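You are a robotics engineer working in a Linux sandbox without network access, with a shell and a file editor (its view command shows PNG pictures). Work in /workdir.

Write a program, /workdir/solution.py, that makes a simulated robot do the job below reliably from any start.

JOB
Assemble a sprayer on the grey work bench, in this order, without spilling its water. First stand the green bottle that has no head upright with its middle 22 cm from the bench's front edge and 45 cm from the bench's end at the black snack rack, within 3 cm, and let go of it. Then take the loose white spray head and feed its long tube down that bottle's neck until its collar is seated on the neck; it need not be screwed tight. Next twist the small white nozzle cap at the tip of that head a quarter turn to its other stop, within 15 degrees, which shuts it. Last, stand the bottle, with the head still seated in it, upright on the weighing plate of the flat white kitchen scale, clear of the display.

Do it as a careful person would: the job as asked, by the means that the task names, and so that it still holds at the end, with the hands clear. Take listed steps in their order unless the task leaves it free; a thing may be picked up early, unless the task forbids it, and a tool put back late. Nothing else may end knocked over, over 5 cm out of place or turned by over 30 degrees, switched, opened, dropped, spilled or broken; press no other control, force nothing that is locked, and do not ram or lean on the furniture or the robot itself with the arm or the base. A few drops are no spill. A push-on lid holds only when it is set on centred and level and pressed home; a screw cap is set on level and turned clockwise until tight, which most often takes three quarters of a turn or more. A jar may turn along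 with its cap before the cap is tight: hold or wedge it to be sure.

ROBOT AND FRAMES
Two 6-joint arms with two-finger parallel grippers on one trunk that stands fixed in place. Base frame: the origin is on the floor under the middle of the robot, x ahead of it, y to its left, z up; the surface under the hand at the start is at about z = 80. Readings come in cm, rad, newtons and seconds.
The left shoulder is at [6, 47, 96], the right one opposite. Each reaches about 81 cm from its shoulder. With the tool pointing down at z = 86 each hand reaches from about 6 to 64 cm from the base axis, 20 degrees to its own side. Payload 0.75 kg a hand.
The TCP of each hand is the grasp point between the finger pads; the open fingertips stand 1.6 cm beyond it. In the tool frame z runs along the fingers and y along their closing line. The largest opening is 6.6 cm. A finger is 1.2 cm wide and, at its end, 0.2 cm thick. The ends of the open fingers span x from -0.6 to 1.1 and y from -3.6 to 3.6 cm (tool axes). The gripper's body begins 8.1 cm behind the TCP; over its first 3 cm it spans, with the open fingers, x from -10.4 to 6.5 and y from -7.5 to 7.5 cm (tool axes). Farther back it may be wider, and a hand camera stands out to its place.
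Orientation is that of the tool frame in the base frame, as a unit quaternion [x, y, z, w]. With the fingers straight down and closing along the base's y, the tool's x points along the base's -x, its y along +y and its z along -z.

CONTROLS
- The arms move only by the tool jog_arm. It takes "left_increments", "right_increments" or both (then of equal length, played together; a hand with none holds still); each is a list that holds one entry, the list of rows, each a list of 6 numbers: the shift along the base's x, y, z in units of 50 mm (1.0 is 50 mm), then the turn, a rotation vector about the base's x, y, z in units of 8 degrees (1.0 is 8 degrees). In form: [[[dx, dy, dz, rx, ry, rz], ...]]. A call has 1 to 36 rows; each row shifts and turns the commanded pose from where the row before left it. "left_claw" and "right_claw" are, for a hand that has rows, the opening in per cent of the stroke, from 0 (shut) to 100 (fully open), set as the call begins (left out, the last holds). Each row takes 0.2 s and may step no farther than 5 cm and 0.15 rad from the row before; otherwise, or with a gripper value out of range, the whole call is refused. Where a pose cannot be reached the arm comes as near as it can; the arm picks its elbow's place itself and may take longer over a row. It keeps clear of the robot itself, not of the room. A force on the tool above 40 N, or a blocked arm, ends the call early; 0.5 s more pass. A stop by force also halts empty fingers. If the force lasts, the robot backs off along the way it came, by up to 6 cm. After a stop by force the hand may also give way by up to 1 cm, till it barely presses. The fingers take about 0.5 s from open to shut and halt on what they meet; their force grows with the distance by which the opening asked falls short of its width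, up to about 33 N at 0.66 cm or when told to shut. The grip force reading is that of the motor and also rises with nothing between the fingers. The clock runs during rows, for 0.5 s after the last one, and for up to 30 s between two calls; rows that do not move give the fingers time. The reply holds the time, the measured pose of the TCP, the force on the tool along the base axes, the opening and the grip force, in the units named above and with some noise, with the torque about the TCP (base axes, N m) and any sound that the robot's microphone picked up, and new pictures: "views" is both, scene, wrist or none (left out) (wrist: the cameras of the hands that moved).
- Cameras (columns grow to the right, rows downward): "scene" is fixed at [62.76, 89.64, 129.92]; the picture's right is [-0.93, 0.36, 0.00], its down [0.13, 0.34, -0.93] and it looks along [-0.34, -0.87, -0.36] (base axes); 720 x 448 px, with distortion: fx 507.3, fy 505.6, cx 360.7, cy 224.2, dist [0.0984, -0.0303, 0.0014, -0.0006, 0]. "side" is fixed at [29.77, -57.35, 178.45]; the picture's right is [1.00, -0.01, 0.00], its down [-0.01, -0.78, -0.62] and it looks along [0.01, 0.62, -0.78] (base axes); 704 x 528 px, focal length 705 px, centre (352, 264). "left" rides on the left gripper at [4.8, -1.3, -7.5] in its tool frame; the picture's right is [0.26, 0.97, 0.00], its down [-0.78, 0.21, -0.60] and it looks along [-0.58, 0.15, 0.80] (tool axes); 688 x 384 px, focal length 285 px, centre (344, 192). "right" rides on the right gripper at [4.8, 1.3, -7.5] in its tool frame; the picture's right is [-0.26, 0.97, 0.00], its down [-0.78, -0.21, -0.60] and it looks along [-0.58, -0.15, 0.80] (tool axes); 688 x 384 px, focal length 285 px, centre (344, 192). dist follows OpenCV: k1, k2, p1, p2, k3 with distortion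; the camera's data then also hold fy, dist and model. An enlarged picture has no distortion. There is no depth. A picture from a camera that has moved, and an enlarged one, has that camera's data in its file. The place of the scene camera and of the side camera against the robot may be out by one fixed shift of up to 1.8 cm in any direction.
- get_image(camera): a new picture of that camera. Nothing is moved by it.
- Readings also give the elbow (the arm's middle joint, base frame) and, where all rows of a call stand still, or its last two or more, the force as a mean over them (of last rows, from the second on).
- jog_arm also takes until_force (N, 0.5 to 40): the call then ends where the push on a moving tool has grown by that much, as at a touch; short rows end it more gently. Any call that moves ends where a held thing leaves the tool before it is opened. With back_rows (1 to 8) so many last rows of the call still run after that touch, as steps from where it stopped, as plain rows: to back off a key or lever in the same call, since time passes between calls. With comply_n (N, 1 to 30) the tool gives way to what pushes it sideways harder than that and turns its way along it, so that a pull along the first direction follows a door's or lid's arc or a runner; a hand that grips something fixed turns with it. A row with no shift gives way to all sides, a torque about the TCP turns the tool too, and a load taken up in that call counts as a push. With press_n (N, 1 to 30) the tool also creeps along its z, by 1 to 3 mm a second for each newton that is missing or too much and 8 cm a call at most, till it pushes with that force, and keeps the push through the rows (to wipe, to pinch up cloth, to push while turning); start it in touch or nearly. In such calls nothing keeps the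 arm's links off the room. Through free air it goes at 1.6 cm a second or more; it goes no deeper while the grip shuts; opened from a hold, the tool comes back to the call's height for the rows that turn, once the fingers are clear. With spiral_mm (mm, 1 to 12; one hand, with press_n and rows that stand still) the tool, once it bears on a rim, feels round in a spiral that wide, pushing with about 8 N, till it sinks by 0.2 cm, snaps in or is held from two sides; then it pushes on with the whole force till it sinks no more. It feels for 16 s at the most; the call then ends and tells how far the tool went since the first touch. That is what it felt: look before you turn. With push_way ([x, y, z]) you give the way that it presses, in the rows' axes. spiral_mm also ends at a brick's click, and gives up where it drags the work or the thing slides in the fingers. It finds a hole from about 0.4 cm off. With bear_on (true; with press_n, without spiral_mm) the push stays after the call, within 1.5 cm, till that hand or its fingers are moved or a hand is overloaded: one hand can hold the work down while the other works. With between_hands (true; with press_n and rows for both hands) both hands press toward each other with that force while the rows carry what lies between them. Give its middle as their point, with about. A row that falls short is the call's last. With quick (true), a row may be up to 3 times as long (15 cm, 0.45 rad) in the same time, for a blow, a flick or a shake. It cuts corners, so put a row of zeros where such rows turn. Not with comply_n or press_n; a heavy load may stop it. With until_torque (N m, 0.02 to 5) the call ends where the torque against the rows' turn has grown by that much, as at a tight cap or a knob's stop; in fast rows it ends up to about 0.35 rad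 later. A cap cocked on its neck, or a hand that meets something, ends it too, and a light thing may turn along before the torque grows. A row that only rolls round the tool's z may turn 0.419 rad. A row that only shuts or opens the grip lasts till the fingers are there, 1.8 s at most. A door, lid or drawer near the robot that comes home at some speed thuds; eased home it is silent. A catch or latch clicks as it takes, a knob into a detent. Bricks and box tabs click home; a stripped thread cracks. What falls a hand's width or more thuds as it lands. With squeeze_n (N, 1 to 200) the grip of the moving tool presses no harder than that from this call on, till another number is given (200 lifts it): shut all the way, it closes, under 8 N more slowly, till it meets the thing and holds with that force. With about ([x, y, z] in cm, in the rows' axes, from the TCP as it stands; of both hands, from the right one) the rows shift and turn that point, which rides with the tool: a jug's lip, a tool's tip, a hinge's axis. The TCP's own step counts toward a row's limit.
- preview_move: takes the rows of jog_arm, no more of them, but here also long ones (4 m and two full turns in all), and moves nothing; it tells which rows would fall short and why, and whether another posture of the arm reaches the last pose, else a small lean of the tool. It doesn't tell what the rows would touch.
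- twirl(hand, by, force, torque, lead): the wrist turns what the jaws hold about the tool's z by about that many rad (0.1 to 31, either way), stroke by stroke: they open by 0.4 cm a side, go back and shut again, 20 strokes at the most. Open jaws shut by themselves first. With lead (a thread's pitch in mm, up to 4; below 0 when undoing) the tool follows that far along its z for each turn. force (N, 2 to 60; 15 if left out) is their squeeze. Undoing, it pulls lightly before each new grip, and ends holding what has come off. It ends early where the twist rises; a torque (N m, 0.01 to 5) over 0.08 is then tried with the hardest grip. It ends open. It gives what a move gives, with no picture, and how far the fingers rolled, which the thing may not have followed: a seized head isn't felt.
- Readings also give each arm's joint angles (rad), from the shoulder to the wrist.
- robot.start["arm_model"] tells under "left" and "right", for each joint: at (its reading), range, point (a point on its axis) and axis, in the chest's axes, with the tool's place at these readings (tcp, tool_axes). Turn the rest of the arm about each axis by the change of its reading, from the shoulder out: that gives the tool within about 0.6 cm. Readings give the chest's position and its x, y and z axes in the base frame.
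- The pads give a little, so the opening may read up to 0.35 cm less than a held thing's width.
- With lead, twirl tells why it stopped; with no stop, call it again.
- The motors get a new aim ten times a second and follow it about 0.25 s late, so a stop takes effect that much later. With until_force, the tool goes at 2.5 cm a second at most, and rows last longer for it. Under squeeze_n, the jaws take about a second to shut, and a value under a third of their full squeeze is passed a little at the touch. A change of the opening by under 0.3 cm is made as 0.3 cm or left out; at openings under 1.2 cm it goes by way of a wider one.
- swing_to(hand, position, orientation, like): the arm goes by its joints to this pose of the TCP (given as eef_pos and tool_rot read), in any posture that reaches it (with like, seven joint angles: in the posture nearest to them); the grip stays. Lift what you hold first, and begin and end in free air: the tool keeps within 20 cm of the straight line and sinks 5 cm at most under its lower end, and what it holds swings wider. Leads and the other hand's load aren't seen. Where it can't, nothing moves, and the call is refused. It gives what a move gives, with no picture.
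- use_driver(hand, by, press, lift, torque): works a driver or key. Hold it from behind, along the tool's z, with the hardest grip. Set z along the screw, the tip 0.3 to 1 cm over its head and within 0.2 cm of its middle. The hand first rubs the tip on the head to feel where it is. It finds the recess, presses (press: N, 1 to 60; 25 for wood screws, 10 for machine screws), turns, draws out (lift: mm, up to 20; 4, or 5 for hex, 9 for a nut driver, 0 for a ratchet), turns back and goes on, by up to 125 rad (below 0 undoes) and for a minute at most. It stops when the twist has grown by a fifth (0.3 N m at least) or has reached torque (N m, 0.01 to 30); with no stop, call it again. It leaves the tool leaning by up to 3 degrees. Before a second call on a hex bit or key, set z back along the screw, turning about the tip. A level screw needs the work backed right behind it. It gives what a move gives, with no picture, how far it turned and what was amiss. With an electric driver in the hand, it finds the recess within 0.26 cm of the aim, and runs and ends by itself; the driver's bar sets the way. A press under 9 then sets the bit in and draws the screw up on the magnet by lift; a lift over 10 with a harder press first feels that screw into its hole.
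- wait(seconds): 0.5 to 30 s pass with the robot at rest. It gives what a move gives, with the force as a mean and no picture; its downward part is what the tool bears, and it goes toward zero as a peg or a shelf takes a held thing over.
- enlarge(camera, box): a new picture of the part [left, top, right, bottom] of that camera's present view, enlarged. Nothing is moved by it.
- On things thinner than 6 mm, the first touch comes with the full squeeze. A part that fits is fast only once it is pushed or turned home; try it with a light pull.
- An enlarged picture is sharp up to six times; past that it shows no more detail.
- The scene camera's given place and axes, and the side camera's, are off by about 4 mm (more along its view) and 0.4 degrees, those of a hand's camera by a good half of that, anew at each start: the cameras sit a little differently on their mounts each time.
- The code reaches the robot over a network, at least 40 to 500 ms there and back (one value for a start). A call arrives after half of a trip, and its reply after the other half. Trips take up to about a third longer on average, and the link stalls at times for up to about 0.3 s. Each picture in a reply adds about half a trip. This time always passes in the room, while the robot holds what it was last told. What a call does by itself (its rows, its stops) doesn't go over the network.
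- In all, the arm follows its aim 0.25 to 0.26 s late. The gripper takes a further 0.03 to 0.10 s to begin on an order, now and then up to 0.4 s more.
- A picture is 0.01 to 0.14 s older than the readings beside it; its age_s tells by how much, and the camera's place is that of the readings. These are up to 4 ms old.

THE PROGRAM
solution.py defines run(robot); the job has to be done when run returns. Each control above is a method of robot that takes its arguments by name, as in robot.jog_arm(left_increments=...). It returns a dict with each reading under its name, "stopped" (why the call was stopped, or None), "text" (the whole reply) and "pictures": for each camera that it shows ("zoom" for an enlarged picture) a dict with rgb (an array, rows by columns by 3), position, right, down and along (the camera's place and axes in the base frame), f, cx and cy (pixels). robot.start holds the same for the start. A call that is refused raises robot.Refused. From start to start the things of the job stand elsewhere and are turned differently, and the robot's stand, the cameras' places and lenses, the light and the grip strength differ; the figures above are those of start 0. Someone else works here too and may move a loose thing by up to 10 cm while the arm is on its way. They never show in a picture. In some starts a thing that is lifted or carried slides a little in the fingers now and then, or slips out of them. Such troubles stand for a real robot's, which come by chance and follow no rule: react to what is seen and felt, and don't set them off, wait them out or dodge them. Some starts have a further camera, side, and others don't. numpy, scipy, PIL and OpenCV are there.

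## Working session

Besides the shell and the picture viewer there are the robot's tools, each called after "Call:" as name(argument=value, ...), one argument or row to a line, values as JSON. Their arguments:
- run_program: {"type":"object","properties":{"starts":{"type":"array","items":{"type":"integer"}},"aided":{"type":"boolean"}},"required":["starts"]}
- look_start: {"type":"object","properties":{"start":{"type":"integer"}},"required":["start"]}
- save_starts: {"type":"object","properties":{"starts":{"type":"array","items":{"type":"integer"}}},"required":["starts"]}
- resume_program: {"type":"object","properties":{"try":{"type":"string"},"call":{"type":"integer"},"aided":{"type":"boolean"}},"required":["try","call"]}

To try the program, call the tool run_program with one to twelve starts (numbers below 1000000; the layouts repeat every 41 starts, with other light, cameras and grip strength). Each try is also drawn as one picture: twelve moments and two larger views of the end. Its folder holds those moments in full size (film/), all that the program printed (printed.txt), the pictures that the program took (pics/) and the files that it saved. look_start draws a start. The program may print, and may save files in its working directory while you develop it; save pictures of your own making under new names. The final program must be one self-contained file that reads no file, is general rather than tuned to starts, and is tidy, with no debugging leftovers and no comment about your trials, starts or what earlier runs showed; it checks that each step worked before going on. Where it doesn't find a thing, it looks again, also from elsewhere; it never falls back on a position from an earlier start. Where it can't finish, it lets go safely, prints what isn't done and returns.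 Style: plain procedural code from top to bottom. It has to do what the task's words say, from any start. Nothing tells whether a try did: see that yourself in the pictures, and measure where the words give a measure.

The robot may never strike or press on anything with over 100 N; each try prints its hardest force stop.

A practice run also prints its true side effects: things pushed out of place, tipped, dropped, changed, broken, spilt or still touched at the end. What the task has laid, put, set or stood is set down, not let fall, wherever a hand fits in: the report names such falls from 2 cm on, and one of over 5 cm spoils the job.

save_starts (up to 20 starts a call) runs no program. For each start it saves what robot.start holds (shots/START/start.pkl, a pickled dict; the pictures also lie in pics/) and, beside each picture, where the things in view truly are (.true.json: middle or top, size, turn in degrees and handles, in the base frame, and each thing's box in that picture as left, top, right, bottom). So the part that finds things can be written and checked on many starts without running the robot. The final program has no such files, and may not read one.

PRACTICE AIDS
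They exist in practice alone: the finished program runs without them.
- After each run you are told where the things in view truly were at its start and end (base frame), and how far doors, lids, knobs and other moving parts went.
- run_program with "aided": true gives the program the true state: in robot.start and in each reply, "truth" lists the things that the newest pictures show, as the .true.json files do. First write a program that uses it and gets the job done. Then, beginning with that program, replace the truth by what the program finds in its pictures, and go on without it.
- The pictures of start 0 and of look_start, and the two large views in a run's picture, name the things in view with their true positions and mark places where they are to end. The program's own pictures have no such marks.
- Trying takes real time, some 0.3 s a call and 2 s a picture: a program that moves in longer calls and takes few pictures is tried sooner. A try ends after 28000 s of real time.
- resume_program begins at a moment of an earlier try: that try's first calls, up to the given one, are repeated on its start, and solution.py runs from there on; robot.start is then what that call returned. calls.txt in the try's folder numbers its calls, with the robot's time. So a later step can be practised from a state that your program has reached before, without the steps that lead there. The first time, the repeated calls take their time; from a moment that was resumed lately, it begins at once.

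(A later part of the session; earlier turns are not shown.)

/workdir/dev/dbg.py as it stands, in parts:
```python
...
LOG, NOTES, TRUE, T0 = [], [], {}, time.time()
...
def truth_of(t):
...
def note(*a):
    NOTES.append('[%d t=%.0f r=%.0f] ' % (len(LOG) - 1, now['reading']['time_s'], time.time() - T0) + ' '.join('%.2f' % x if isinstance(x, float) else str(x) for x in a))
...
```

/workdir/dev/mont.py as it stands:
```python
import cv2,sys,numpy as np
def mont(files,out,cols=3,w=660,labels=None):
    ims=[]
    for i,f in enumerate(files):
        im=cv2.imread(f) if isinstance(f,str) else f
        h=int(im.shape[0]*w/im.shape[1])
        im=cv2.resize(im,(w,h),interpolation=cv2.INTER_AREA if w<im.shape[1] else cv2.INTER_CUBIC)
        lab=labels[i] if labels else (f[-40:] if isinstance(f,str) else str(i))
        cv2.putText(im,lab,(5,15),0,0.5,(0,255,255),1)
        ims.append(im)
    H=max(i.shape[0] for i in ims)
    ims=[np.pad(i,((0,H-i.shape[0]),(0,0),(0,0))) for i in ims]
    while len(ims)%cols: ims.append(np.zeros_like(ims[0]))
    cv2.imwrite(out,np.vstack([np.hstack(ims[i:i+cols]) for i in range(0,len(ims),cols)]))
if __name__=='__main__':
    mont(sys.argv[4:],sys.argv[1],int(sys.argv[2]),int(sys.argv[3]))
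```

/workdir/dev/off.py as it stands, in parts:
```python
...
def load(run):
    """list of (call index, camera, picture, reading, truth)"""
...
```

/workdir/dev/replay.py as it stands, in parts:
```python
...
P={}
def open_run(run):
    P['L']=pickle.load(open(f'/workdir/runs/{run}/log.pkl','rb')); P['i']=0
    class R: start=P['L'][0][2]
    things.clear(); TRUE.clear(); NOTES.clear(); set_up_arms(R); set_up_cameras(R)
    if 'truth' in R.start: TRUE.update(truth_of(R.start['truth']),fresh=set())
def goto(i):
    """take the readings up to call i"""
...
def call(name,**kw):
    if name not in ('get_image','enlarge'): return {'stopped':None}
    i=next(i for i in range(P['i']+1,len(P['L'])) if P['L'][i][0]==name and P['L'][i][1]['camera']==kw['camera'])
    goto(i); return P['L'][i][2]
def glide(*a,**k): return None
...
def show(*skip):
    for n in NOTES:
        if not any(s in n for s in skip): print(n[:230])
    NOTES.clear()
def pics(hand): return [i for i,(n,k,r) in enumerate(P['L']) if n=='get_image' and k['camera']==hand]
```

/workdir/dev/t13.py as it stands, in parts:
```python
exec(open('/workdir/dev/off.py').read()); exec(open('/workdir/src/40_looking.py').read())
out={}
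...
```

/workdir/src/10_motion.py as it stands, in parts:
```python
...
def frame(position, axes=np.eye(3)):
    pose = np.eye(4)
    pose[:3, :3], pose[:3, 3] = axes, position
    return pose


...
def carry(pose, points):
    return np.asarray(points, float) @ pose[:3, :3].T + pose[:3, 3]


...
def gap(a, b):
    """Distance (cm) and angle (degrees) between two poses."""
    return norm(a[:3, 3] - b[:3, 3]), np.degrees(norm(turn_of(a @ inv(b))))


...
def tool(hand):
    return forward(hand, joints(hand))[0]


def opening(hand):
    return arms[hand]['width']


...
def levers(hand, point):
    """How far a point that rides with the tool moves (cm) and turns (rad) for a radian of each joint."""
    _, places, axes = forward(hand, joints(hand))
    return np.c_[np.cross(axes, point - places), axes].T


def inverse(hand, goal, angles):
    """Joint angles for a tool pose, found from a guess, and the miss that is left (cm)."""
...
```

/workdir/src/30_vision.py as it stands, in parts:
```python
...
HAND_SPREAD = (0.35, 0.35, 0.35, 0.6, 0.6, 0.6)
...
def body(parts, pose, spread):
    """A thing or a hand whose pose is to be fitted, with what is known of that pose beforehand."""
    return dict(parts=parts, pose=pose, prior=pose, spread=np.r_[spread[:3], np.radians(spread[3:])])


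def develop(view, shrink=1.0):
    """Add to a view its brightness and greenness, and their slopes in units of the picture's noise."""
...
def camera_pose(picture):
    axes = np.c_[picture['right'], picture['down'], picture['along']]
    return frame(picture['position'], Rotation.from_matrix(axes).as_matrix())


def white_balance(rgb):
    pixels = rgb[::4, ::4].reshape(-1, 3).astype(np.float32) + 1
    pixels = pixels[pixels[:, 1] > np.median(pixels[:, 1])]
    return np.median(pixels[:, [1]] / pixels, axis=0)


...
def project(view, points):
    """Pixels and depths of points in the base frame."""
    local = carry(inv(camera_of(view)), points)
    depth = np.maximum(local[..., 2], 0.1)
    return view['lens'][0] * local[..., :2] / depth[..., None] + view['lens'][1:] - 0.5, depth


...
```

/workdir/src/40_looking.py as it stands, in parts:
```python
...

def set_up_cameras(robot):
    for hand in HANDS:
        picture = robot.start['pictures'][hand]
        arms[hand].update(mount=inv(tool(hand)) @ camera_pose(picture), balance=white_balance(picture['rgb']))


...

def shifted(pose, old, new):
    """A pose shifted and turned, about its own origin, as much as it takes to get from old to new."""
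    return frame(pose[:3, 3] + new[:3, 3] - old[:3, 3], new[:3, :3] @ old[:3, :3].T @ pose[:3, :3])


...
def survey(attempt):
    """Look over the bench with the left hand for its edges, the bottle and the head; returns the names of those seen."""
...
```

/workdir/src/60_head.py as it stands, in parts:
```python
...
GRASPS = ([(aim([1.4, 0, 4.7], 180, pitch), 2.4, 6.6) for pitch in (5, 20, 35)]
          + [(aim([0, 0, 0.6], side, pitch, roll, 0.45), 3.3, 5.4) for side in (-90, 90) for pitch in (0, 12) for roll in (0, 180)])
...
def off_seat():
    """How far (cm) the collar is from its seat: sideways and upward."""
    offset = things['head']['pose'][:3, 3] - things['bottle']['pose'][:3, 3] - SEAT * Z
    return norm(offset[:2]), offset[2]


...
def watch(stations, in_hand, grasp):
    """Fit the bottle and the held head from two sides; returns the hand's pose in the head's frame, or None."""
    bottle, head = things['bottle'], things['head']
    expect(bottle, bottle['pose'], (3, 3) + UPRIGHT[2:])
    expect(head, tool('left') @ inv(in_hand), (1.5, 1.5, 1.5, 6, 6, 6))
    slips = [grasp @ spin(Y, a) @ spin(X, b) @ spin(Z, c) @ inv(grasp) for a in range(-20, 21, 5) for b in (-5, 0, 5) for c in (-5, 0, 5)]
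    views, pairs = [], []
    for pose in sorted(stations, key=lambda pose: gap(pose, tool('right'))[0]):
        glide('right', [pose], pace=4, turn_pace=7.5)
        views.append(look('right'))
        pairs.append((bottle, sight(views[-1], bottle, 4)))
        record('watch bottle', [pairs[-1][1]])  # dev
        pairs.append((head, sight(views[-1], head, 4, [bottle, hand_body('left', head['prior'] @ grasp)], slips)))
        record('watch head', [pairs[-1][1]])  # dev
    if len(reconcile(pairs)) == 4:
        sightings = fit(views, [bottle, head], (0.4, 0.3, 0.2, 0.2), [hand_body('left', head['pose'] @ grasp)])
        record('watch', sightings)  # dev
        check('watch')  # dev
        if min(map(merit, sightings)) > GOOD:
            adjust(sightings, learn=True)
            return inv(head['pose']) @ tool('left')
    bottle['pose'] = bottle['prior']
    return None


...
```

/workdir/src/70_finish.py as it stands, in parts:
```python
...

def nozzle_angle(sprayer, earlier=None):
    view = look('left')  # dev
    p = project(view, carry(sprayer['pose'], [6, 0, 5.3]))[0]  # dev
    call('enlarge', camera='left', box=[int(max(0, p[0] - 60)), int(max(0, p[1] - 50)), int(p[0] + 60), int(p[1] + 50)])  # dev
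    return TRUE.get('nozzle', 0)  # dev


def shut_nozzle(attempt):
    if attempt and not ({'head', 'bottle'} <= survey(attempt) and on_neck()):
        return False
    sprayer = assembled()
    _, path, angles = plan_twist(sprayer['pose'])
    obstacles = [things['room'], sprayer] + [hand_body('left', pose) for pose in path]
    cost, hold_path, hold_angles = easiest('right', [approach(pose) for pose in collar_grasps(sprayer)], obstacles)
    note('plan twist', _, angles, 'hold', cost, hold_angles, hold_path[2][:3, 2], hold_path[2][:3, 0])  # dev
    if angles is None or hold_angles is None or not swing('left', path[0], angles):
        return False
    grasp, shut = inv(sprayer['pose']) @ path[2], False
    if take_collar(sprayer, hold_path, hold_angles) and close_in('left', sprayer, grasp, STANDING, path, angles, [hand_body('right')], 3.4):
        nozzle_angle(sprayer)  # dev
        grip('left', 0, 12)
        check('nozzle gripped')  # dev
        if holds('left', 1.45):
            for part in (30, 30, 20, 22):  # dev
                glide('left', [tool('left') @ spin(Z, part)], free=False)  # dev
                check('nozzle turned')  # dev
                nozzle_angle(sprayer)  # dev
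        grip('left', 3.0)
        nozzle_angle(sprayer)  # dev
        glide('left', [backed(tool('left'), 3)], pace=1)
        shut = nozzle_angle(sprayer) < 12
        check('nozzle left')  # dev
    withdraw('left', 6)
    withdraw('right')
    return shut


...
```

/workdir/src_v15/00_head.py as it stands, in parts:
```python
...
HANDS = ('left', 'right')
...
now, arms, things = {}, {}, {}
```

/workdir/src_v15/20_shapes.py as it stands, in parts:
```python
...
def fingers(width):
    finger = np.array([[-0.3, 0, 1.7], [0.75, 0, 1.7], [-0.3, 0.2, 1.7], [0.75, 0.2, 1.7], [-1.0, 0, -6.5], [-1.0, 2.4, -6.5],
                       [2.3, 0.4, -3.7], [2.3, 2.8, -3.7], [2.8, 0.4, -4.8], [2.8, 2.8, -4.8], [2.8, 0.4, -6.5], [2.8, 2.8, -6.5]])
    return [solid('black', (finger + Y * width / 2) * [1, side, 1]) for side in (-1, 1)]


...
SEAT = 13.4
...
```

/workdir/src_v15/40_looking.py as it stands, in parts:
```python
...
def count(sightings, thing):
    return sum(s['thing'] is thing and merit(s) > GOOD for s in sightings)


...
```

```bash
cd /workdir && cat > dev/t16.py <<'EOF'
exec(open('/workdir/dev/replay.py').read())
for run in sys.argv[1:]:
    open_run(run); R=pics('right'); Lp=[i for i in pics('left') if i<R[0]]
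    survey(0); NOTES.clear()
    goto(R[0]-1); i=R[0]; T=truth_of(P['L'][i][2]['truth'])
    grasp=min((g[0] for g in GRASPS),key=lambda g:gap(T['head']@g,tool('left'))[1]); in_hand=grasp
    things['bottle']['pose']=frame([.5,-.5,0])@T['bottle']
    for k in range(min(6,len(R)//2)):
        seen=watch([np.eye(4)]*2,in_hand,grasp)
        if seen is not None: in_hand=seen
        else: note('FAILED')
    print(run); show('see watch bottle')
EOF
python3 dev/t16.py 015_start22 012_start3 015_start2 | cut -c1-200 | sed -e 's/w [0-9.]* [0-9.]* F.*rel/rel/'
```

```text
015_start22
[45 t=94 r=24] see watch head: head 0.59/89 [-0.1 -0.7 -0.5  2.   5.1 -2.4] eye [-0.   0.7  0.8  0.5 -2.2  2.2]
[47 t=100 r=27] see watch head: head 0.55/131 [ 0.  -0.8  0.5  0.1  4.  -1.9] eye [-0.6  0.  -1.6 -2.7  0.7  1.8]
[47 t=100 r=27] see watch: bottle 0.63/132 head 0.62/84 bottle 0.58/128 head 0.57/130
[47 t=100 r=27] check watch rel [-0.02 -0.79 14.85] fit-true [-0.08 -0.13  0.59] [ 0.4 -0.1 -2.1] 
[47 t=100 r=27] learnt right [ 1.03  0.04  0.1  -5.1  -0.65 -1.06] [0.84 0.87 1.29 0.7  0.85 0.89]
[50 t=105 r=30] see watch head: head 0.60/147 [ 0.3 -1.3  0.9  1.4  0.  -6. ] eye [-0.   0.2  0.1  0.2 -0.   0.1]
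[52 t=111 r=34] see watch head: head 0.57/96 [ 0.1 -0.8  0.5  1.2 -0.3 -8.2] eye [ 0.1  0.   0.2  0.1 -0.2 -0.1]
[52 t=111 r=34] see watch: bottle 0.58/128 head 0.54/144 bottle 0.62/132 head 0.59/84
[52 t=111 r=34] check watch rel [ 0.01 -0.69 13.81] fit-true [-0.09 -0.12  0.79] [ 0.2  0.1 -6.4] 
[52 t=111 r=34] learnt right [ 1.11 -0.08  0.25 -5.18 -0.66 -0.92] [0.68 0.84 1.25 0.63 0.75 0.71]
[56 t=119 r=37] see watch head: head 0.38/122 [-1.2 -1.4  2.5 -0.1  1.  -7. ] eye [ 0.4  0.   0.4  0.3 -0.6 -0.3]
[58 t=126 r=41] see watch head: head 0.38/145 [ 0.2 -2.1  2.5  1.3 -0.2 -3.2] eye [ 0.   0.2  0.4  0.6 -0.2  0.1]
[58 t=126 r=41] see watch: bottle 0.63/129 head 0.39/65 bottle 0.58/125 head 0.38/122
[58 t=126 r=41] check watch rel [ 0.05 -0.08  8.71] fit-true [-0.06 -0.05  2.3 ] [-0.1 -0.4 -3.5] 
[58 t=126 r=41] learnt right [ 1.02 -0.23  0.51 -5.18 -0.77 -0.99] [0.6  0.82 1.23 0.61 0.71 0.64]
[61 t=133 r=44] see watch head: head 0.27/118 [ 2.  -2.1  8.7  8.8  3.8 -0.7] eye [-0.3  0.3  0.1  0.1 -0.1  0.5]
[63 t=139 r=48] see watch head: head 0.11/69 [ 1.6 -1.3 14.  -3.7 -8.2 -3.6] eye [-0.3  0.1 -0.5 -0.2  0.8  0.3]
[63 t=139 r=48] FAILED
[70 t=153 r=53] see watch head: head 0.45/26 [ 0.3 -0.8  0.8 -0.4 -2.2 -2.3] eye [-0.   0.1  0.2  0.2 -0.2  0.1]
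[72 t=161 r=57] see watch head: head 0.45/71 [ 0.2 -1.5  1.1 -0.  -0.2 -0.3] eye [-0.   0.2  0.1  0.3 -0.   0.1]
[72 t=161 r=57] see watch: bottle 0.59/71 head 0.48/30 bottle 0.58/114 head 0.50/65
[72 t=161 r=57] check watch rel [0.18 0.18 1.27] fit-true [-0.12 -0.23  0.49] [ 0.9 -0.4 -0. ] 
[72 t=161 r=57] learnt right [ 1.17 -0.27  0.54 -5.29 -0.77 -0.83] [0.54 0.8  1.19 0.6  0.68 0.6 ]
[78 t=173 r=62] see watch head: head 0.48/67 [ 0.2 -1.9  0.9 -1.2  0.   0.2] eye [ 0.   0.2 -0.   0.   0.   0.1]
[80 t=179 r=67] see watch head: head 0.47/29 [ 0.2 -0.8  0.6 -0.  -1.3  0.5] eye [ 0.  0. -0.  0.  0. -0.]
[80 t=179 r=67] see watch: bottle 0.58/115 head 0.51/64 bottle 0.59/72 head 0.47/29
[80 t=179 r=67] check watch rel [0.13 0.18 1.37] fit-true [-0.02 -0.21  0.57] [ 0.9 -0.2  0.7] 
[80 t=179 r=67] learnt right [ 1.23 -0.25  0.52 -5.3  -0.7  -0.64] [0.51 0.78 1.16 0.6  0.67 0.58]
012_start3
[37 t=80 r=90] see watch head: head 0.59/211 [-0.6  0.3  0.1 -2.5 -2.2 -2. ] eye [-0.1 -0.1 -0.6 -0.2  1.6 -0.4]
[39 t=86 r=93] see watch head: head 0.59/182 [-0.4 -0.2 -0.6 -1.9 -2.   0.6] eye [ 0.   0.5  0.6  2.   0.1 -0.5]
[39 t=86 r=93] see watch: bottle 0.56/120 head 0.58/209 bottle 0.56/122 head 0.59/182
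[39 t=86 r=93] check watch rel [ 0.51 -0.81 15.71] fit-true [-0.11 -0.01  0.31] [ 0.4 -0.4  0.2] 
[39 t=86 r=93] learnt right [-0.63 -0.38 -0.39  3.96 -0.02  1.58] [0.88 0.84 1.33 0.69 0.94 0.97]
[46 t=96 r=96] see watch head: head 0.43/166 [-1.  -1.1  2.6 -3.2  1.  -0.2] eye [-0.   0.2  0.4  0.7 -0.2  0.3]
[48 t=102 r=99] see watch head: head 0.32/235 [-2.  -0.6  2.7  0.7  2.7  2.4] eye [ 0.4 -0.1  0.4  0.2 -0.6 -0.3]
[48 t=102 r=99] FAILED
[55 t=113 r=101] see watch head: head 0.19/166 [-1.7  0.3  6.3 -8.  -2.9  1.3] eye [ 0.5 -0.3  0.3  0.3 -0.2 -0.6]
[57 t=118 r=103] see watch head: head 0.26/138 [-0.9 -2.1  4.5 -1.5  5.3 -7.3] eye [-0.2  0.6  0.5  0.6 -0.3  0.8]
[57 t=118 r=103] FAILED
[65 t=129 r=106] see watch head: head 0.49/93 [-0.7  0.1  0.8 -0.8  0.3  0.8] eye [-0.   0.1  0.1  0.2 -0.   0.1]
[67 t=134 r=108] see watch head: head 0.45/124 [-0.6  0.4  0.6  0.1 -2.   1.6] eye [ 0.   0.   0.1  0.1 -0.  -0. ]
[67 t=134 r=108] see watch: bottle 0.56/111 head 0.49/95 bottle 0.55/109 head 0.49/126
[67 t=134 r=108] check watch rel [ 0.15 -0.01  0.81] fit-true [-0.05 -0.11  0.29] [0.  0.5 1. ] 
[67 t=134 r=108] learnt right [-0.63 -0.39 -0.37  4.13  0.2   1.57] [0.71 0.79 1.29 0.63 0.82 0.81]
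[74 t=144 r=110] see watch head: head 0.54/124 [-0.7  0.4  0.2  0.  -2.1  1. ] eye [ 0.  -0.  -0.1 -0.1  0.1 -0. ]
[76 t=149 r=112] see watch head: head 0.51/94 [-0.8  0.1  0.3 -0.2  0.2  0.8] eye [ 0.   0.  -0.1 -0.1  0.  -0. ]
[76 t=149 r=112] see watch: bottle 0.56/117 head 0.47/127 bottle 0.57/118 head 0.48/97
[76 t=149 r=112] check watch rel [0.06 0.03 1.85] fit-true [-0.04 -0.08  0.24] [-0.  -0.3  0.9] 
[76 t=149 r=112] learnt right [-0.65 -0.42 -0.27  4.11  0.16  1.62] [0.63 0.76 1.25 0.61 0.77 0.73]
[82 t=158 r=115] see watch head: head 0.47/96 [-0.9 -0.   0.7 -0.7  0.8  0.2] eye [-0.   0.1  0.1  0.1 -0.   0.1]
[84 t=162 r=117] see watch head: head 0.40/129 [-0.7  0.1  0.6 -1.7 -9.9  4.8] eye [-0.1  0.   0.1  0.1  0.1 -0.1]
[84 t=162 r=117] see watch: bottle 0.56/112 head 0.47/95 bottle 0.56/109 head 0.48/127
[84 t=162 r=117] check watch rel [0.32 0.2  0.71] fit-true [-0.12 -0.16  0.32] [-0.2  0.1  0.7] 
[84 t=162 r=117] learnt right [-0.64 -0.41 -0.27  4.14  0.24  1.57] [0.57 0.75 1.22 0.6  0.75 0.69]
015_start2
[104 t=249 r=140] see watch head: head 0.60/95 [ 0.1  0.1 -0.   0.9  0.1 -0.8] eye [-0.2  0.2 -0.3 -0.   0.5  0.4]
[106 t=255 r=142] see watch head: head 0.35/170 [ 0.4  1.  -0.4 -1.5  0.3 -1.4] eye [-0.1  0.1  0.4  0.9 -0.1  0.3]
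[106 t=255 r=142] see watch: bottle 0.51/123 head 0.55/101 bottle 0.50/131 head 0.35/169
[106 t=255 r=142] check watch rel [-1.15 -2.64 16.68] fit-true [-0.13 -0.05  0.14] [ 0.4 -0.1  0.5] 
[106 t=255 r=142] learnt right [-0.38  0.15 -0.63  1.7   0.91 -2.47] [0.92 0.83 1.15 0.67 0.9  0.89]
[139 t=338 r=146] see watch head: head 0.51/93 [ 0.2  0.4  0.2 -1.   2.7 -0.4] eye [-0.  -0.1  0.1  0.  -0.1 -0.1]
[141 t=344 r=148] see watch head: head 0.28/182 [ -0.2   0.1   0.   -3.   -0.3 -11.2] eye [-0.1  0.1  0.1  0.2  0.   0.5]
[141 t=344 r=148] FAILED
```

```bash
cd /workdir && python3 - <<'EOF'
import pickle,glob,numpy as np
np.set_printoptions(precision=3,suppress=True)
n=0
for f in sorted(glob.glob('runs/*/log.pkl')):
    try: L=pickle.load(open(f,'rb'))
    except Exception as e: continue
    for i,e in enumerate(L):
        if len(e)==3 and e[0]=='enlarge' and e[1]['camera'] in('left','right'):
            p=e[2]['pictures']['zoom']; print(f,i,e[1],p['rgb'].shape,{k:v for k,v in p.items() if k!='rgb'})
            q=[x for x in L[:i] if x[0]=='get_image' and x[1]['camera']==e[1]['camera']]
            if q: print('   ',{k:v for k,v in q[-1][2]['pictures'][e[1]['camera']].items() if k!='rgb'})
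            n+=1; break
    if n>=2: break
EOF
```

```text
runs/004_start22/log.pkl 22 {'camera': 'left', 'box': [232, 62, 407, 237]} (384, 688, 3) {'position': array([ 57.92,  26.17, 111.37]), 'right': array([-0.543, -0.808,  0.229]), 'down': array([-0.796,  0.408, -0.447]), 'along': array([ 0.268, -0.425, -0.865]), 'f': 626.1, 'cx': 397.8, 'cy': 285.3, 'age_s': 0.048}
    {'position': array([ 57.91,  26.16, 111.37]), 'right': array([-0.544, -0.807,  0.229]), 'down': array([-0.795,  0.409, -0.447]), 'along': array([ 0.268, -0.425, -0.865]), 'f': 285.4, 'cx': 344.0, 'cy': 192.0, 'age_s': 0.038}
runs/010_start3/log.pkl 25 {'camera': 'right', 'box': [248, 0, 454, 202]} (384, 688, 3) {'position': array([ 45.67, -13.94, 108.33]), 'right': array([ 0.927, -0.281, -0.247]), 'down': array([-0.374, -0.659, -0.653]), 'along': array([ 0.021,  0.698, -0.716]), 'f': 542.5, 'cx': 330.7, 'cy': 365.0, 'age_s': 0.019}
    {'position': array([ 45.67, -13.94, 108.33]), 'right': array([ 0.927, -0.281, -0.247]), 'down': array([-0.374, -0.659, -0.653]), 'along': array([ 0.021,  0.698, -0.716]), 'f': 285.4, 'cx': 344.0, 'cy': 192.0, 'age_s': 0.046}
```

```bash
cd /workdir && python3 - <<'EOF'
def sub(path, old, new, n=1):
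    s=open(path).read(); assert s.count(old)>=1, (path, old); open(path,'w').write(s.replace(old,new) if n==0 else s.replace(old,new,n))
p='src/40_looking.py'
s=open(p).read()
a=s.index("def set_up_cameras"); b=s.index("def shifted(")
s=s[:a]+'''def lens_of(picture):
    return np.array([picture['f'], picture['cx'], picture['cy']], float)


def set_up_cameras(robot):
    for hand in HANDS:
        picture = robot.start['pictures'][hand]
        arms[hand].update(mount=inv(tool(hand)) @ camera_pose(picture), balance=white_balance(picture['rgb']),
                          lens=lens_of(picture), size=np.array(picture['rgb'].shape[1::-1]))


def look(hand, middle=None, radius=0):
    """A view from a hand; with a middle, an enlarged one of what lies within radius (cm) of that point."""
    arm = arms[hand]
    if middle is None:
        picture = call('get_image', camera=hand)['pictures'][hand]
    else:
        pixel, depth = project(dict(hand=hand, eye=dict(pose=tool(hand)), lens=arm['lens']), middle)
        half = np.clip(arm['lens'][0] * radius / depth, 32, arm['size'][1] / 2)
        pixel = np.clip(pixel, half, arm['size'] - half)
        picture = call('enlarge', camera=hand, box=[int(edge) for edge in (*pixel - half, *pixel + half)])['pictures']['zoom']
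    arm['read'] = inverse(hand, camera_pose(picture) @ inv(arm['mount']), arm['read'])[0]
    eye = dict(body(fingers(opening(hand)), tool(hand), HAND_SPREAD), levers=levers(hand, tool(hand)[:3, 3]))
    return develop(dict(hand=hand, eye=eye, rgb=picture['rgb'], lens=lens_of(picture)))


'''+s[b:]
open(p,'w').write(s)
p='src/60_head.py'
sub(p,"        views.append(look('right'))\n","        views.append(look('right', bottle['pose'][:3, 3] + (SEAT + 1.5) * Z, 8) if off_seat()[1] < 4 else look('right'))\n")
p='src/70_finish.py'
s=open(p).read()
a=s.index("def nozzle_angle"); b=s.index("def shut_nozzle")
s=s[:a]+'''def nozzle_angle(sprayer):
    view = look('left', carry(sprayer['pose'], [6, 0, 5.3]), 2)  # dev
    LOG[-1][2]['believed'] = sprayer['pose'], view['eye']['pose']  # dev
    return TRUE.get('nozzle', 0)  # dev


'''+s[b:]
open(p,'w').write(s)
p='dev/replay.py'
sub(p,"    i=next(i for i in range(P['i']+1,len(P['L'])) if P['L'][i][0]==name and P['L'][i][1]['camera']==kw['camera'])\n    goto(i); return P['L'][i][2]",
"    i=next(i for i in range(P['i']+1,len(P['L'])) if P['L'][i][0] in ('get_image','enlarge') and P['L'][i][1]['camera']==kw['camera'])\n    goto(i); r=P['L'][i][2]; p=next(iter(r['pictures'].values())); return dict(r,pictures={'zoom':p,kw['camera']:p})")
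sub(p,"if n=='get_image' and k['camera']==hand]","if n in ('get_image','enlarge') and k['camera']==hand]")
sub('dev/t16.py',"        seen=watch(","        goto(R[2*k]-1); seen=watch(")
EOF
dev/build.sh && timeout 500 python3 dev/t12.py 3 4 22 39 2>&1 | cut -c1-260; grep -n "true\|now'" runs/015_start4/printed.txt | head -3
```

```text
1377 solution.py
3 [49.  6.] 3s cost 0.9 heading 106 [-0.94  0.   -0.34] [19, 83] twist 0.2 hold 1.4 1s 21 [-0.91 -0.42] carry 0.2 3s 21 [-0.91 -0.42] -29 [ 42.6 -17. ]
4 [44.  6.] 3s cost 0.8 heading 103 [-0.94  0.   -0.34] [14, 78] twist 0.2 hold 1.1 1s 14 [-0.91 -0.42] carry 0.1 3s 14 [-0.91 -0.42] -36 [ 39.3 -17. ]
22 [54. 11.] 5s cost 4.8 heading 83 [ 0. -1.  0.] [51, 91] twist 0.2 hold 3.5 1s 30 [ 0.98 -0.17] carry 1.0 3s 30 [ 0.98 -0.17] -20 [ 47.9 -12. ]
39 [49.  6.] 4s cost 5.7 heading 76 [ 0.   -0.98 -0.21] [51, 99] twist 0.2 hold 2.3 1s 81 [ 0.91 -0.42] carry 0.1 3s 21 [-0.91 -0.42] -4 [ 58.3 -17. ]
```

Call:
run_program(
  starts=[0,3,4,8,2,22],
  aided=true,
)

```text
start 0: the program ran to its end; ended at 263 s after 115 calls; force stops 1, the hardest at 40 N; side effects: none; picture: runs/016_start0/film.png
truly, at the start (base frame, cm): green spray bottle middle [54.6, 16.8, 87.1], turned 36.0 degrees; strip for the arms' bases top [40.0, -19.0, 80.0], turned -90.0 degrees; hooded spray head middle [30.2, 41.7, 82.5], turned -94.0 degrees; green bottle's nozzle middle [29.7, 35.4, 89.6], turned to 90.0 degrees (shut 0.0, open 90.0); kitchen scale pan top [41.3, -12.0, 81.8], turned -90.0 degrees; trigger middle [29.9, 38.5, 87.8], turned to -0.0 degrees (shut 0.0, open 20.0); kitchen scale tare button middle [30.9, -17.5, 81.9], slid to -0.0 (shut 0.0, open 0.2)
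truly, at the end (base frame, cm): green spray bottle middle [48.3, 11.0, 87.1], turned 27.0 degrees; strip for the arms' bases top [40.0, -19.0, 80.0], turned -90.0 degrees; hooded spray head middle [30.6, 41.6, 82.5], turned -94.0 degrees; green bottle's nozzle middle [30.1, 35.3, 89.6], turned to 90.0 degrees (shut 0.0, open 90.0); kitchen scale pan top [41.3, -12.0, 81.8], turned -90.0 degrees; trigger middle [30.3, 38.4, 87.8], turned to -0.0 degrees (shut 0.0, open 20.0); kitchen scale middle [39.5, -12.0, 80.9], turned -90.0 degrees; kitchen scale tare button middle [30.9, -17.5, 81.9], slid to -0.0 (shut 0.0, open 0.2)
truly, parts that move: green bottle's nozzle turns from 0 (shut) to 90 (open) degrees: 90 at the start, 90 to 90 on the way, 90 at the end; trigger turns from 0 (shut) to 20 (open) degrees: -0 at the start, -0 to -0 on the way, -0 at the end; kitchen scale tare button slides from 0 (shut) to 2 (open) mm: -0 at the start, -0 to -0 on the way, -0 at the end
Not done: seat the head in the bottle; shut the nozzle; stand the sprayer on the scale

start 3: the program ran to its end; ended at 292 s after 119 calls; force stops 0; side effects: none; picture: runs/016_start3/film.png
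truly, at the start (base frame, cm): green spray bottle middle [61.0, 10.2, 87.1], turned -44.0 degrees; strip for the arms' bases top [40.0, -24.0, 80.0], turned -90.0 degrees; hooded spray head middle [31.3, 35.2, 82.5], turned -93.0 degrees; green bottle's nozzle middle [31.0, 28.9, 89.6], turned to 90.0 degrees (shut 0.0, open 90.0); kitchen scale pan top [42.6, -17.0, 81.8], turned -90.0 degrees; trigger middle [31.2, 32.0, 87.8], turned to -0.0 degrees (shut 0.0, open 20.0); kitchen scale tare button middle [32.2, -22.5, 81.9], slid to -0.0 (shut 0.0, open 0.2); kitchen scale middle [40.8, -17.0, 80.9], turned -90.0 degrees
truly, at the end (base frame, cm): green spray bottle middle [49.9, 4.9, 87.1], turned -54.0 degrees; strip for the arms' bases top [40.0, -24.0, 80.0], turned -90.0 degrees; hooded spray head middle [32.0, 35.1, 82.5], turned -94.0 degrees; green bottle's nozzle middle [31.6, 28.7, 89.6], turned to 90.0 degrees (shut 0.0, open 90.0); kitchen scale pan top [42.6, -17.0, 81.8], turned -90.0 degrees; trigger middle [31.8, 31.8, 87.8], turned to -0.0 degrees (shut 0.0, open 20.0); kitchen scale middle [40.8, -17.0, 80.9], turned -90.0 degrees; kitchen scale tare button middle [32.2, -22.5, 81.9], slid to -0.0 (shut 0.0, open 0.2)
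truly, parts that move: green bottle's nozzle turns from 0 (shut) to 90 (open) degrees: 90 at the start, 90 to 90 on the way, 90 at the end; trigger turns from 0 (shut) to 20 (open) degrees: -0 at the start, -0 to -0 on the way, -0 at the end; kitchen scale tare button slides from 0 (shut) to 2 (open) mm: -0 at the start, -0 to -0 on the way, -0 at the end; trigger turns from 0 (shut) to 20 (open) degrees: -0 at the start, -0 to -0 on the way, -0 at the end; trigger turns from 0 (shut) to 20 (open) degrees: -0 at the start, -0 to -0 on the way, -0 at the end; clear bottle's nozzle turns from 0 (shut) to 90 (open) degrees: 90 at the start, 90 to 90 on the way, 90 at the end; trigger turns from 0 (shut) to 20 (open) degrees: -0 at the start, -0 to -0 on the way, -0 at the end; top black drawer unit drawer slides from 0 (shut) to 485 (open) mm: 0 at the start, 0 to 0 on the way, 0 at the end
Not done: seat the head in the bottle; shut the nozzle; stand the sprayer on the scale

start 4: the program ran to its end; ended at 276 s after 106 calls; force stops 0; side effects: none; picture: runs/016_start4/film.png
truly, at the start (base frame, cm): green spray bottle middle [58.1, 11.1, 87.1], turned -116.0 degrees; strip for the arms' bases top [35.0, -24.0, 80.0], turned -90.0 degrees; hooded spray head middle [28.0, 35.4, 82.5], turned -90.0 degrees; green bottle's nozzle middle [28.0, 29.1, 89.6], turned to 90.0 degrees (shut 0.0, open 90.0); kitchen scale pan top [39.3, -17.0, 81.8], turned -90.0 degrees; trigger middle [28.0, 32.2, 87.8], turned to -0.0 degrees (shut 0.0, open 20.0); kitchen scale tare button middle [28.9, -22.5, 81.9], slid to -0.0 (shut 0.0, open 0.2); kitchen scale middle [37.5, -17.0, 80.9], turned -90.0 degrees
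truly, at the end (base frame, cm): green spray bottle middle [43.6, 4.8, 87.1], turned -128.0 degrees; strip for the arms' bases top [35.0, -24.0, 80.0], turned -90.0 degrees; hooded spray head middle [28.0, 35.6, 82.5], turned -89.0 degrees; green bottle's nozzle middle [28.1, 29.2, 89.6], turned to 90.0 degrees (shut 0.0, open 90.0); kitchen scale pan top [39.3, -17.0, 81.8], turned -90.0 degrees; trigger middle [28.1, 32.3, 87.8], turned to -0.0 degrees (shut 0.0, open 20.0); kitchen scale tare button middle [28.9, -22.5, 81.9], slid to -0.0 (shut 0.0, open 0.2); kitchen scale middle [37.5, -17.0, 80.9], turned -90.0 degrees
truly, parts that move: green bottle's nozzle turns from 0 (shut) to 90 (open) degrees: 90 at the start, 90 to 90 on the way, 90 at the end; trigger turns from 0 (shut) to 20 (open) degrees: -0 at the start, -0 to -0 on the way, -0 at the end; kitchen scale tare button slides from 0 (shut) to 2 (open) mm: -0 at the start, -0 to -0 on the way, -0 at the end; trigger turns from 0 (shut) to 20 (open) degrees: -0 at the start, -0 to -0 on the way, -0 at the end; pink bottle's nozzle turns from 0 (shut) to 90 (open) degrees: 90 at the start, 90 to 90 on the way, 90 at the end; trigger turns from 0 (shut) to 20 (open) degrees: -0 at the start, -0 to -0 on the way, -0 at the end; clear bottle's nozzle turns from 0 (shut) to 90 (open) degrees: 90 at the start, 90 to 90 on the way, 90 at the end; trigger turns from 0 (shut) to 20 (open) degrees: -0 at the start, -0 to -0 on the way, -0 at the end
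Not done: seat the head in the bottle; shut the nozzle; stand the sprayer on the scale

start 8: the program ran to its end; ended at 137 s after 49 calls; force stops 0; side effects: none; picture: runs/016_start8/film.png
truly, at the start (base frame, cm): green spray bottle middle [66.1, 9.8, 87.1], turned 135.0 degrees; strip for the arms' bases top [40.0, -24.0, 80.0], turned -90.0 degrees; hooded spray head middle [56.3, 34.4, 82.7], turned -97.0 degrees; green bottle's nozzle middle [55.4, 27.9, 89.7], turned to 90.0 degrees (shut 0.0, open 90.0); kitchen scale pan top [67.4, -17.0, 81.8], turned -90.0 degrees; trigger middle [55.8, 31.0, 87.9], turned to -0.0 degrees (shut 0.0, open 20.0); kitchen scale tare button middle [57.0, -22.5, 81.9], slid to -0.0 (shut 0.0, open 0.2)
truly, at the end (base frame, cm): green spray bottle middle [49.2, 5.3, 87.1], turned 124.0 degrees; strip for the arms' bases top [40.0, -24.0, 80.0], turned -90.0 degrees; hooded spray head middle [60.3, 34.1, 82.3], turned -168.0 degrees; green bottle's nozzle middle [67.1, 27.4, 81.8], turned to 90.0 degrees (shut 0.0, open 90.0); kitchen scale pan top [67.4, -17.0, 81.8], turned -90.0 degrees
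truly, parts that move: green bottle's nozzle turns from 0 (shut) to 90 (open) degrees: 90 at the start, 90 to 90 on the way, 90 at the end; trigger turns from 0 (shut) to 20 (open) degrees: -0 at the start, -0 to -0 on the way, -0 at the end; kitchen scale tare button slides from 0 (shut) to 2 (open) mm: -0 at the start, -0 to -0 on the way, -0 at the end; trigger turns from 0 (shut) to 20 (open) degrees: -0 at the start, -0 to -0 on the way, -0 at the end; pink bottle's nozzle turns from 0 (shut) to 90 (open) degrees: 90 at the start, 90 to 90 on the way, 90 at the end; trigger turns from 0 (shut) to 20 (open) degrees: -0 at the start, -0 to -0 on the way, -0 at the end; clear bottle's nozzle turns from 0 (shut) to 90 (open) degrees: 90 at the start, 90 to 90 on the way, 90 at the end; trigger turns from 0 (shut) to 20 (open) degrees: -0 at the start, -0 to -0 on the way, -0 at the end
Not done: seat the head in the bottle; shut the nozzle; stand the sprayer on the scale

start 2: the program ran to its end; ended at 432 s after 173 calls; force stops 0; side effects: none; picture: runs/016_start2/film.png
truly, at the start (base frame, cm): green spray bottle middle [61.6, 6.9, 87.1], turned 156.0 degrees; strip for the arms' bases top [40.0, -29.0, 80.0], turned -90.0 degrees; hooded spray head middle [29.6, 22.2, 89.6], turned 101.0 degrees; green bottle's nozzle middle [30.6, 17.3, 81.4], turned to 90.0 degrees (shut 0.0, open 90.0); kitchen scale pan top [40.1, -22.0, 81.8], turned -90.0 degrees; trigger middle [30.4, 18.2, 84.9], turned to -0.0 degrees (shut 0.0, open 20.0); kitchen scale middle [38.3, -22.0, 80.9], turned -90.0 degrees; kitchen scale tare button middle [29.7, -27.5, 81.9], slid to -0.0 (shut 0.0, open 0.2)
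truly, at the end (base frame, cm): green spray bottle middle [49.7, 0.4, 87.1], turned 146.0 degrees; strip for the arms' bases top [40.0, -29.0, 80.0], turned -90.0 degrees; hooded spray head middle [35.0, 22.8, 82.0], turned -12.0 degrees; green bottle's nozzle middle [31.4, 31.6, 81.3], turned to 90.0 degrees (shut 0.0, open 90.0); kitchen scale pan top [40.1, -22.0, 81.8], turned -90.0 degrees; trigger middle [31.7, 28.0, 81.6], turned to -0.0 degrees (shut 0.0, open 20.0); kitchen scale middle [38.3, -22.0, 80.9], turned -90.0 degrees; kitchen scale tare button middle [29.7, -27.5, 81.9], slid to -0.0 (shut 0.0, open 0.2); cleaning cloth middle [64.3, -49.3, 80.3], its own corners [[58.6, -40.8, 80.4], [56.6, -55.4, 80.4], [69.7, -57.6, 80.3], [71.6, -42.9, 80.5]], 100% lying open
truly, parts that move: green bottle's nozzle turns from 0 (shut) to 90 (open) degrees: 90 at the start, 90 to 90 on the way, 90 at the end; trigger turns from 0 (shut) to 20 (open) degrees: -0 at the start, -0 to -0 on the way, -0 at the end; kitchen scale tare button slides from 0 (shut) to 2 (open) mm: -0 at the start, -0 to -0 on the way, -0 at the end; trigger turns from 0 (shut) to 20 (open) degrees: -0 at the start, -0 to -0 on the way, -0 at the end; pink bottle's nozzle turns from 0 (shut) to 90 (open) degrees: 90 at the start, 90 to 90 on the way, 90 at the end; trigger turns from 0 (shut) to 20 (open) degrees: -0 at the start, -0 to -0 on the way, -0 at the end; trigger turns from 0 (shut) to 20 (open) degrees: -0 at the start, -0 to -0 on the way, -0 at the end; trigger turns from 0 (shut) to 20 (open) degrees: -0 at the start, -0 to -0 on the way, -0 at the end
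Not done: seat the head in the bottle; shut the nozzle; stand the sprayer on the scale

start 22: the program ran to its end; ended at 464 s after 266 calls; force stops 0; side effects: bench sprayer green/cap is still touched; picture: runs/016_start22/film.png
truly, at the start (base frame, cm): green spray bottle middle [69.1, 15.3, 87.1], turned 39.0 degrees; strip for the arms' bases top [45.0, -19.0, 80.0], turned -90.0 degrees; hooded spray head middle [42.1, 41.2, 82.0], turned 160.0 degrees; green bottle's nozzle middle [44.4, 32.0, 81.3], turned to 90.0 degrees (shut 0.0, open 90.0); kitchen scale pan top [47.9, -12.0, 81.8], turned -90.0 degrees; kitchen scale tare button middle [37.5, -17.5, 81.9], slid to -0.0 (shut 0.0, open 0.2); kitchen scale middle [46.1, -12.0, 80.9], turned -90.0 degrees; trigger middle [44.6, 35.5, 81.6], turned to -0.0 degrees (shut 0.0, open 20.0)
truly, at the end (base frame, cm): green spray bottle middle [46.5, 14.5, 104.6], turned 27.0 degrees; strip for the arms' bases top [45.0, -19.0, 80.0], turned -90.0 degrees; hooded spray head middle [46.5, 14.6, 108.3], turned -99.0 degrees; green bottle's nozzle middle [46.9, 18.1, 117.1], turned to 90.0 degrees (shut 0.0, open 90.0); kitchen scale pan top [47.9, -12.0, 81.8], turned -90.0 degrees; trigger middle [46.9, 17.8, 113.5], turned to -0.0 degrees (shut 0.0, open 20.0); kitchen scale middle [46.1, -12.0, 80.9], turned -90.0 degrees; kitchen scale tare button middle [37.5, -17.5, 81.9], slid to -0.0 (shut 0.0, open 0.2)
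truly, parts that move: green bottle's nozzle turns from 0 (shut) to 90 (open) degrees: 90 at the start, 90 to 90 on the way, 90 at the end; kitchen scale tare button slides from 0 (shut) to 2 (open) mm: -0 at the start, -0 to -0 on the way, -0 at the end; trigger turns from 0 (shut) to 20 (open) degrees: -0 at the start, -0 to -0 on the way, -0 at the end; trigger turns from 0 (shut) to 20 (open) degrees: -0 at the start, -0 to -0 on the way, -0 at the end; pink bottle's nozzle turns from 0 (shut) to 90 (open) degrees: 90 at the start, 90 to 90 on the way, 90 at the end; trigger turns from 0 (shut) to 20 (open) degrees: -0 at the start, -0 to -0 on the way, -0 at the end; clear bottle's nozzle turns from 0 (shut) to 90 (open) degrees: 90 at the start, 90 to 90 on the way, 90 at the end; trigger turns from 0 (shut) to 20 (open) degrees: -0 at the start, -0 to -0 on the way, -0 at the end
Not done: seat the head in the bottle; shut the nozzle; stand the sprayer on the scale
```

```bash
cd /workdir && cat > dev/n.sh <<'EOF'
#!/bin/sh
# n.sh RUN [from to]: short notes
grep -v -e creep -e 'see survey [a-z]' -e 'see watch bottle' -e learnt $FILTER /workdir/runs/$1/notes.txt | sed -e 's/np.float64//g; s/array//g; s/\([0-9]\.[0-9][0-9]\)[0-9]*/\1/g; s/  */ /g; s/ F \[[^]]*\] \[[^]]*\]//; s/ r=[0-9]*//' | sed -n "${2:-1},${3:-999}p" | cut -c1-${W:-210}
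EOF
chmod +x dev/n.sh; dev/n.sh 016_start3 8 40; echo; dev/n.sh 016_start8 8 40
```

```text
[21 t=54] check down w 2.58 6.60 TRUE bottle [50. 5.1 80.1] tilt 1 rel [-18.75 27.39 -10.99] fit-true [-10.05 -5.55 0.3 ] [-0.1 0.9 -0.3] 
[24 t=58] see placed: bottle 0.56/104 [-0.8 -0.2 -0. -0. -0. 0. ] eye [-0. -0. 0.1 0.1 -0. -0.1]
[26 t=62] check placed w 6.60 6.60 TRUE bottle [49.9 4.9 80. ] tilt 0 spot err [ 0.18 -0.81 0. ] bottle-spot [ 0.9 -1.1 0. ]
[26 t=62] plan head 1.21 105.55 [ 0.51 -0.19 1.56 0.17 1.7 2.05] [-1. 0. -0.09] [-0.09 -0. 1. ] [(([ 25.91, -2.99, 109.47]), (18.14)), (([ 45.88, -19.52, 109.47]), (82.14))]
[29 t=71] see close in 4: head 0.71/146 [ 0.1 -0.4 0.3 -0.2 0.5 -0. ] eye [-0.1 -0. -0.1 0. 0.1 -0. ]
[31 t=74] see close in 0: head 0.68/137 [ 0.1 -0.3 0.3 -0.2 0.4 -0. ] eye [-0. 0. -0. 0. 0. -0.]
[33 t=78] check grip head w 2.40 6.60 TRUE bottle [49.9 4.9 80. ] tilt 0 tcp in head [ 1.56 -0.11 5.11]
[35 t=84] swing refused left [ 0.55 -0.19 1.56 0.16 1.69 2.09] [ 0.54 0.29 1.44 -1.53 -0.76 -1.71] it found no way there; nothing moved
[44 t=102] check seated w 6.60 6.60 TRUE bottle [49.9 4.9 80. ] tilt 0 rel [-18.7 27.49 -10.89] fit-true [ 0.94 -0. 0.29] [-0.2 -0.2 0.1] 
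[50 t=109] see survey: bottle 0.55/132 bottle 0.64/120 head 0.66/222 head 0.67/147 head 0.68/179 edge 0.39/34 edge 0.62/65 edge 0.70/94 edge 0.45/69
[50 t=109] plan head 1.16 106.27 [ 0.51 -0.18 1.55 0.16 1.71 2.04] [-1. 0. -0.09] [-0.09 -0. 1. ] [(([ 27.33, -2.94, 109.47]), (16.86)), (([ 47.63, -15.48, 107.28]), (80.86))]
[53 t=137] see close in 4: head 0.67/148 [ 0.4 -0.2 0.3 0. -0.5 0.1] eye [-0. -0. -0.2 0.1 0.2 -0. ]
[55 t=140] see close in 0: head 0.67/117 [ 0.4 -0.1 0.3 -0. -0.4 0.2] eye [-0. 0. -0.1 0. -0. -0. ]
[57 t=144] check grip head w 2.42 6.60 TRUE bottle [49.9 4.9 80. ] tilt 0 tcp in head [ 1.66 -0.17 4.84]
[59 t=149] swing refused left [ 0.55 -0.19 1.55 0.15 1.69 2.08] [ 0.54 0.34 1.36 -1.56 -0.75 -1.67] it found no way there; nothing moved
[68 t=166] check seated w 6.60 6.60 TRUE bottle [49.9 4.9 80. ] tilt 0 rel [-18.2 27.39 -10.89] fit-true [-0.94 0.64 0.33] [-0.1 -0.4 0.2] 
[72 t=171] see survey: bottle 0.58/128 bottle 0.61/122 head 0.66/192 head 0.69/178 edge 0.63/146 edge 0.70/90 edge 0.64/131
[72 t=171] plan head 1.14 105.89 [ 0.5 -0.17 1.53 0.17 1.71 2.03] [-1. 0. -0.09] [-0.09 -0. 1. ] [(([ 31.4 , -1.97, 107.28]), (16.81)), (([ 47.39, -15.84, 107.28]), (80.81))]
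[75 t=194] see close in 4: head 0.71/146 [ 0.5 -0.4 0.3 -0.2 -0.1 -0.4] eye [-0.1 -0. -0.3 -0. 0.2 -0. ]
[77 t=197] see close in 0: head 0.69/129 [ 0.5 -0.3 0.3 0. -0.3 -0.3] eye [-0. -0. -0.1 -0. 0.1 0. ]
[80 t=203] check grip head w 2.42 6.60 TRUE bottle [49.9 4.9 80. ] tilt 0 tcp in head [ 1.79 -0.32 5.27]
[82 t=208] swing refused left [ 0.55 -0.16 1.52 0.15 1.7 2.07] [ 0.54 0.34 1.36 -1.56 -0.75 -1.67] it found no way there; nothing moved
[91 t=227] check seated w 6.60 6.60 TRUE bottle [49.9 4.9 80. ] tilt 0 rel [-18.2 27.39 -10.89] fit-true [-0.07 0.67 0.33] [-0. -0.3 -0.3] 
[97 t=234] see survey: bottle 0.52/45 bottle 0.56/131 bottle 0.61/119 head 0.65/187 head 0.67/220 head 0.69/169 edge 0.48/45 edge 0.62/65 edge 0.71/103 edge 0.43/60
[97 t=234] plan head 1.17 105.84 [ 0.5 -0.17 1.53 0.17 1.71 2.03] [-1. 0. -0.09] [-0.09 -0. 1. ] [(([ 31.27, -1.95, 107.28]), (16.94)), (([ 47.29, -15.78, 107.28]), (80.94))]
[100 t=262] see close in 4: head 0.69/146 [ 0.4 -0.3 0.3 -0.2 -0.2 -0.5] eye [-0. -0. -0.1 0. 0.1 -0. ]
[102 t=265] see close in 0: head 0.69/134 [ 0.4 -0.2 0.3 -0. -0.4 -0.4] eye [-0. 0. -0.1 -0. 0.1 0. ]
[104 t=269] check grip head w 2.40 6.60 TRUE bottle [49.9 4.9 80. ] tilt 0 tcp in head [ 1.55 -0.18 4.97]
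[106 t=274] swing refused left [ 0.55 -0.17 1.53 0.15 1.7 2.06] [ 0.54 0.34 1.37 -1.56 -0.75 -1.67] it found no way there; nothing moved
[115 t=292] check seated w 6.60 6.60 TRUE bottle [49.9 4.9 80. ] tilt 0 rel [-18.1 27.39 -10.89] fit-true [-0.19 0.74 0.31] [-0. -0.4 -0.4] 

[17 t=48] check down w 2.38 6.61 TRUE bottle [49.2 5.4 80. ] tilt 0 rel [ 6.71 26.24 -10.78] fit-true [-16.56 -5.25 0.02] [0.3 0.4 0.8] 
[20 t=52] see placed: bottle 0.60/116 [-0.4 0.7 -0. -0. 0. 0. ] eye [ 0.1 -0.2 0.2 -0. -1. -0. ]
[22 t=56] check placed w 6.61 6.61 TRUE bottle [49.2 5.3 80. ] tilt 0 spot err [-0.09 0.06 0. ] bottle-spot [ 0.2 -0.7 0. ]
[22 t=56] plan lay 2.88 [ 0.46 -0.19 1.78 -0.39 0.74 0.52] [ 0.76 -0.09 -0.64] [ 0.38 0.53 -0.76] [47.37 31.46 82.09]
[25 t=63] see close in 4: head 0.63/231 [-1.1 0.4 0. -0.2 0.2 0.7] eye [ 0.1 -0.1 0. 0.1 -0.1 -0.1]
[28 t=67] see close in 0: head 0.59/213 [-1.1 0.5 0. 0.1 0.9 1.2] eye [ 0. -0. -0. -0. -0.1 -0. ]
[30 t=71] check lay head w 0.00 6.61 TRUE bottle [49.2 5.3 80. ] tilt 0 tcp in head [-5.53 0.73 -1.41]
[30 t=71] check laid head w 0.00 6.61 TRUE bottle [49.2 5.3 80. ] tilt 0 tcp in head [-5.53 0.73 -1.41]
[39 t=84] see survey: bottle 0.61/135 bottle 0.62/121 head 0.57/186 head 0.57/224 head 0.59/215 edge 0.51/61 edge 0.53/58 edge 0.65/110 edge 0.40/72
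[39 t=84] plan lay inf None [-0.22 -0.91 -0.34] [-0.61 0.77 0.22] [50.69 31.47 81.65]
[43 t=112] see survey: bottle 0.63/123 bottle 0.64/131 head 0.58/202 edge 0.65/104 edge 0.70/149 edge 0.65/141
[43 t=112] plan lay inf None [-0.37 -0.86 -0.34] [-0.74 0.64 0.21] [51.45 32.01 81.65]
[49 t=137] see survey: bottle 0.54/119 bottle 0.60/133 head 0.55/153 head 0.58/222 head 0.58/202 edge 0.53/66 edge 0.65/105 edge 0.66/120 edge 0.35/65
[49 t=137] plan lay inf None [-0.14 -0.93 -0.34] [-0.53 0.82 0.22] [50.54 31.68 81.64]
```

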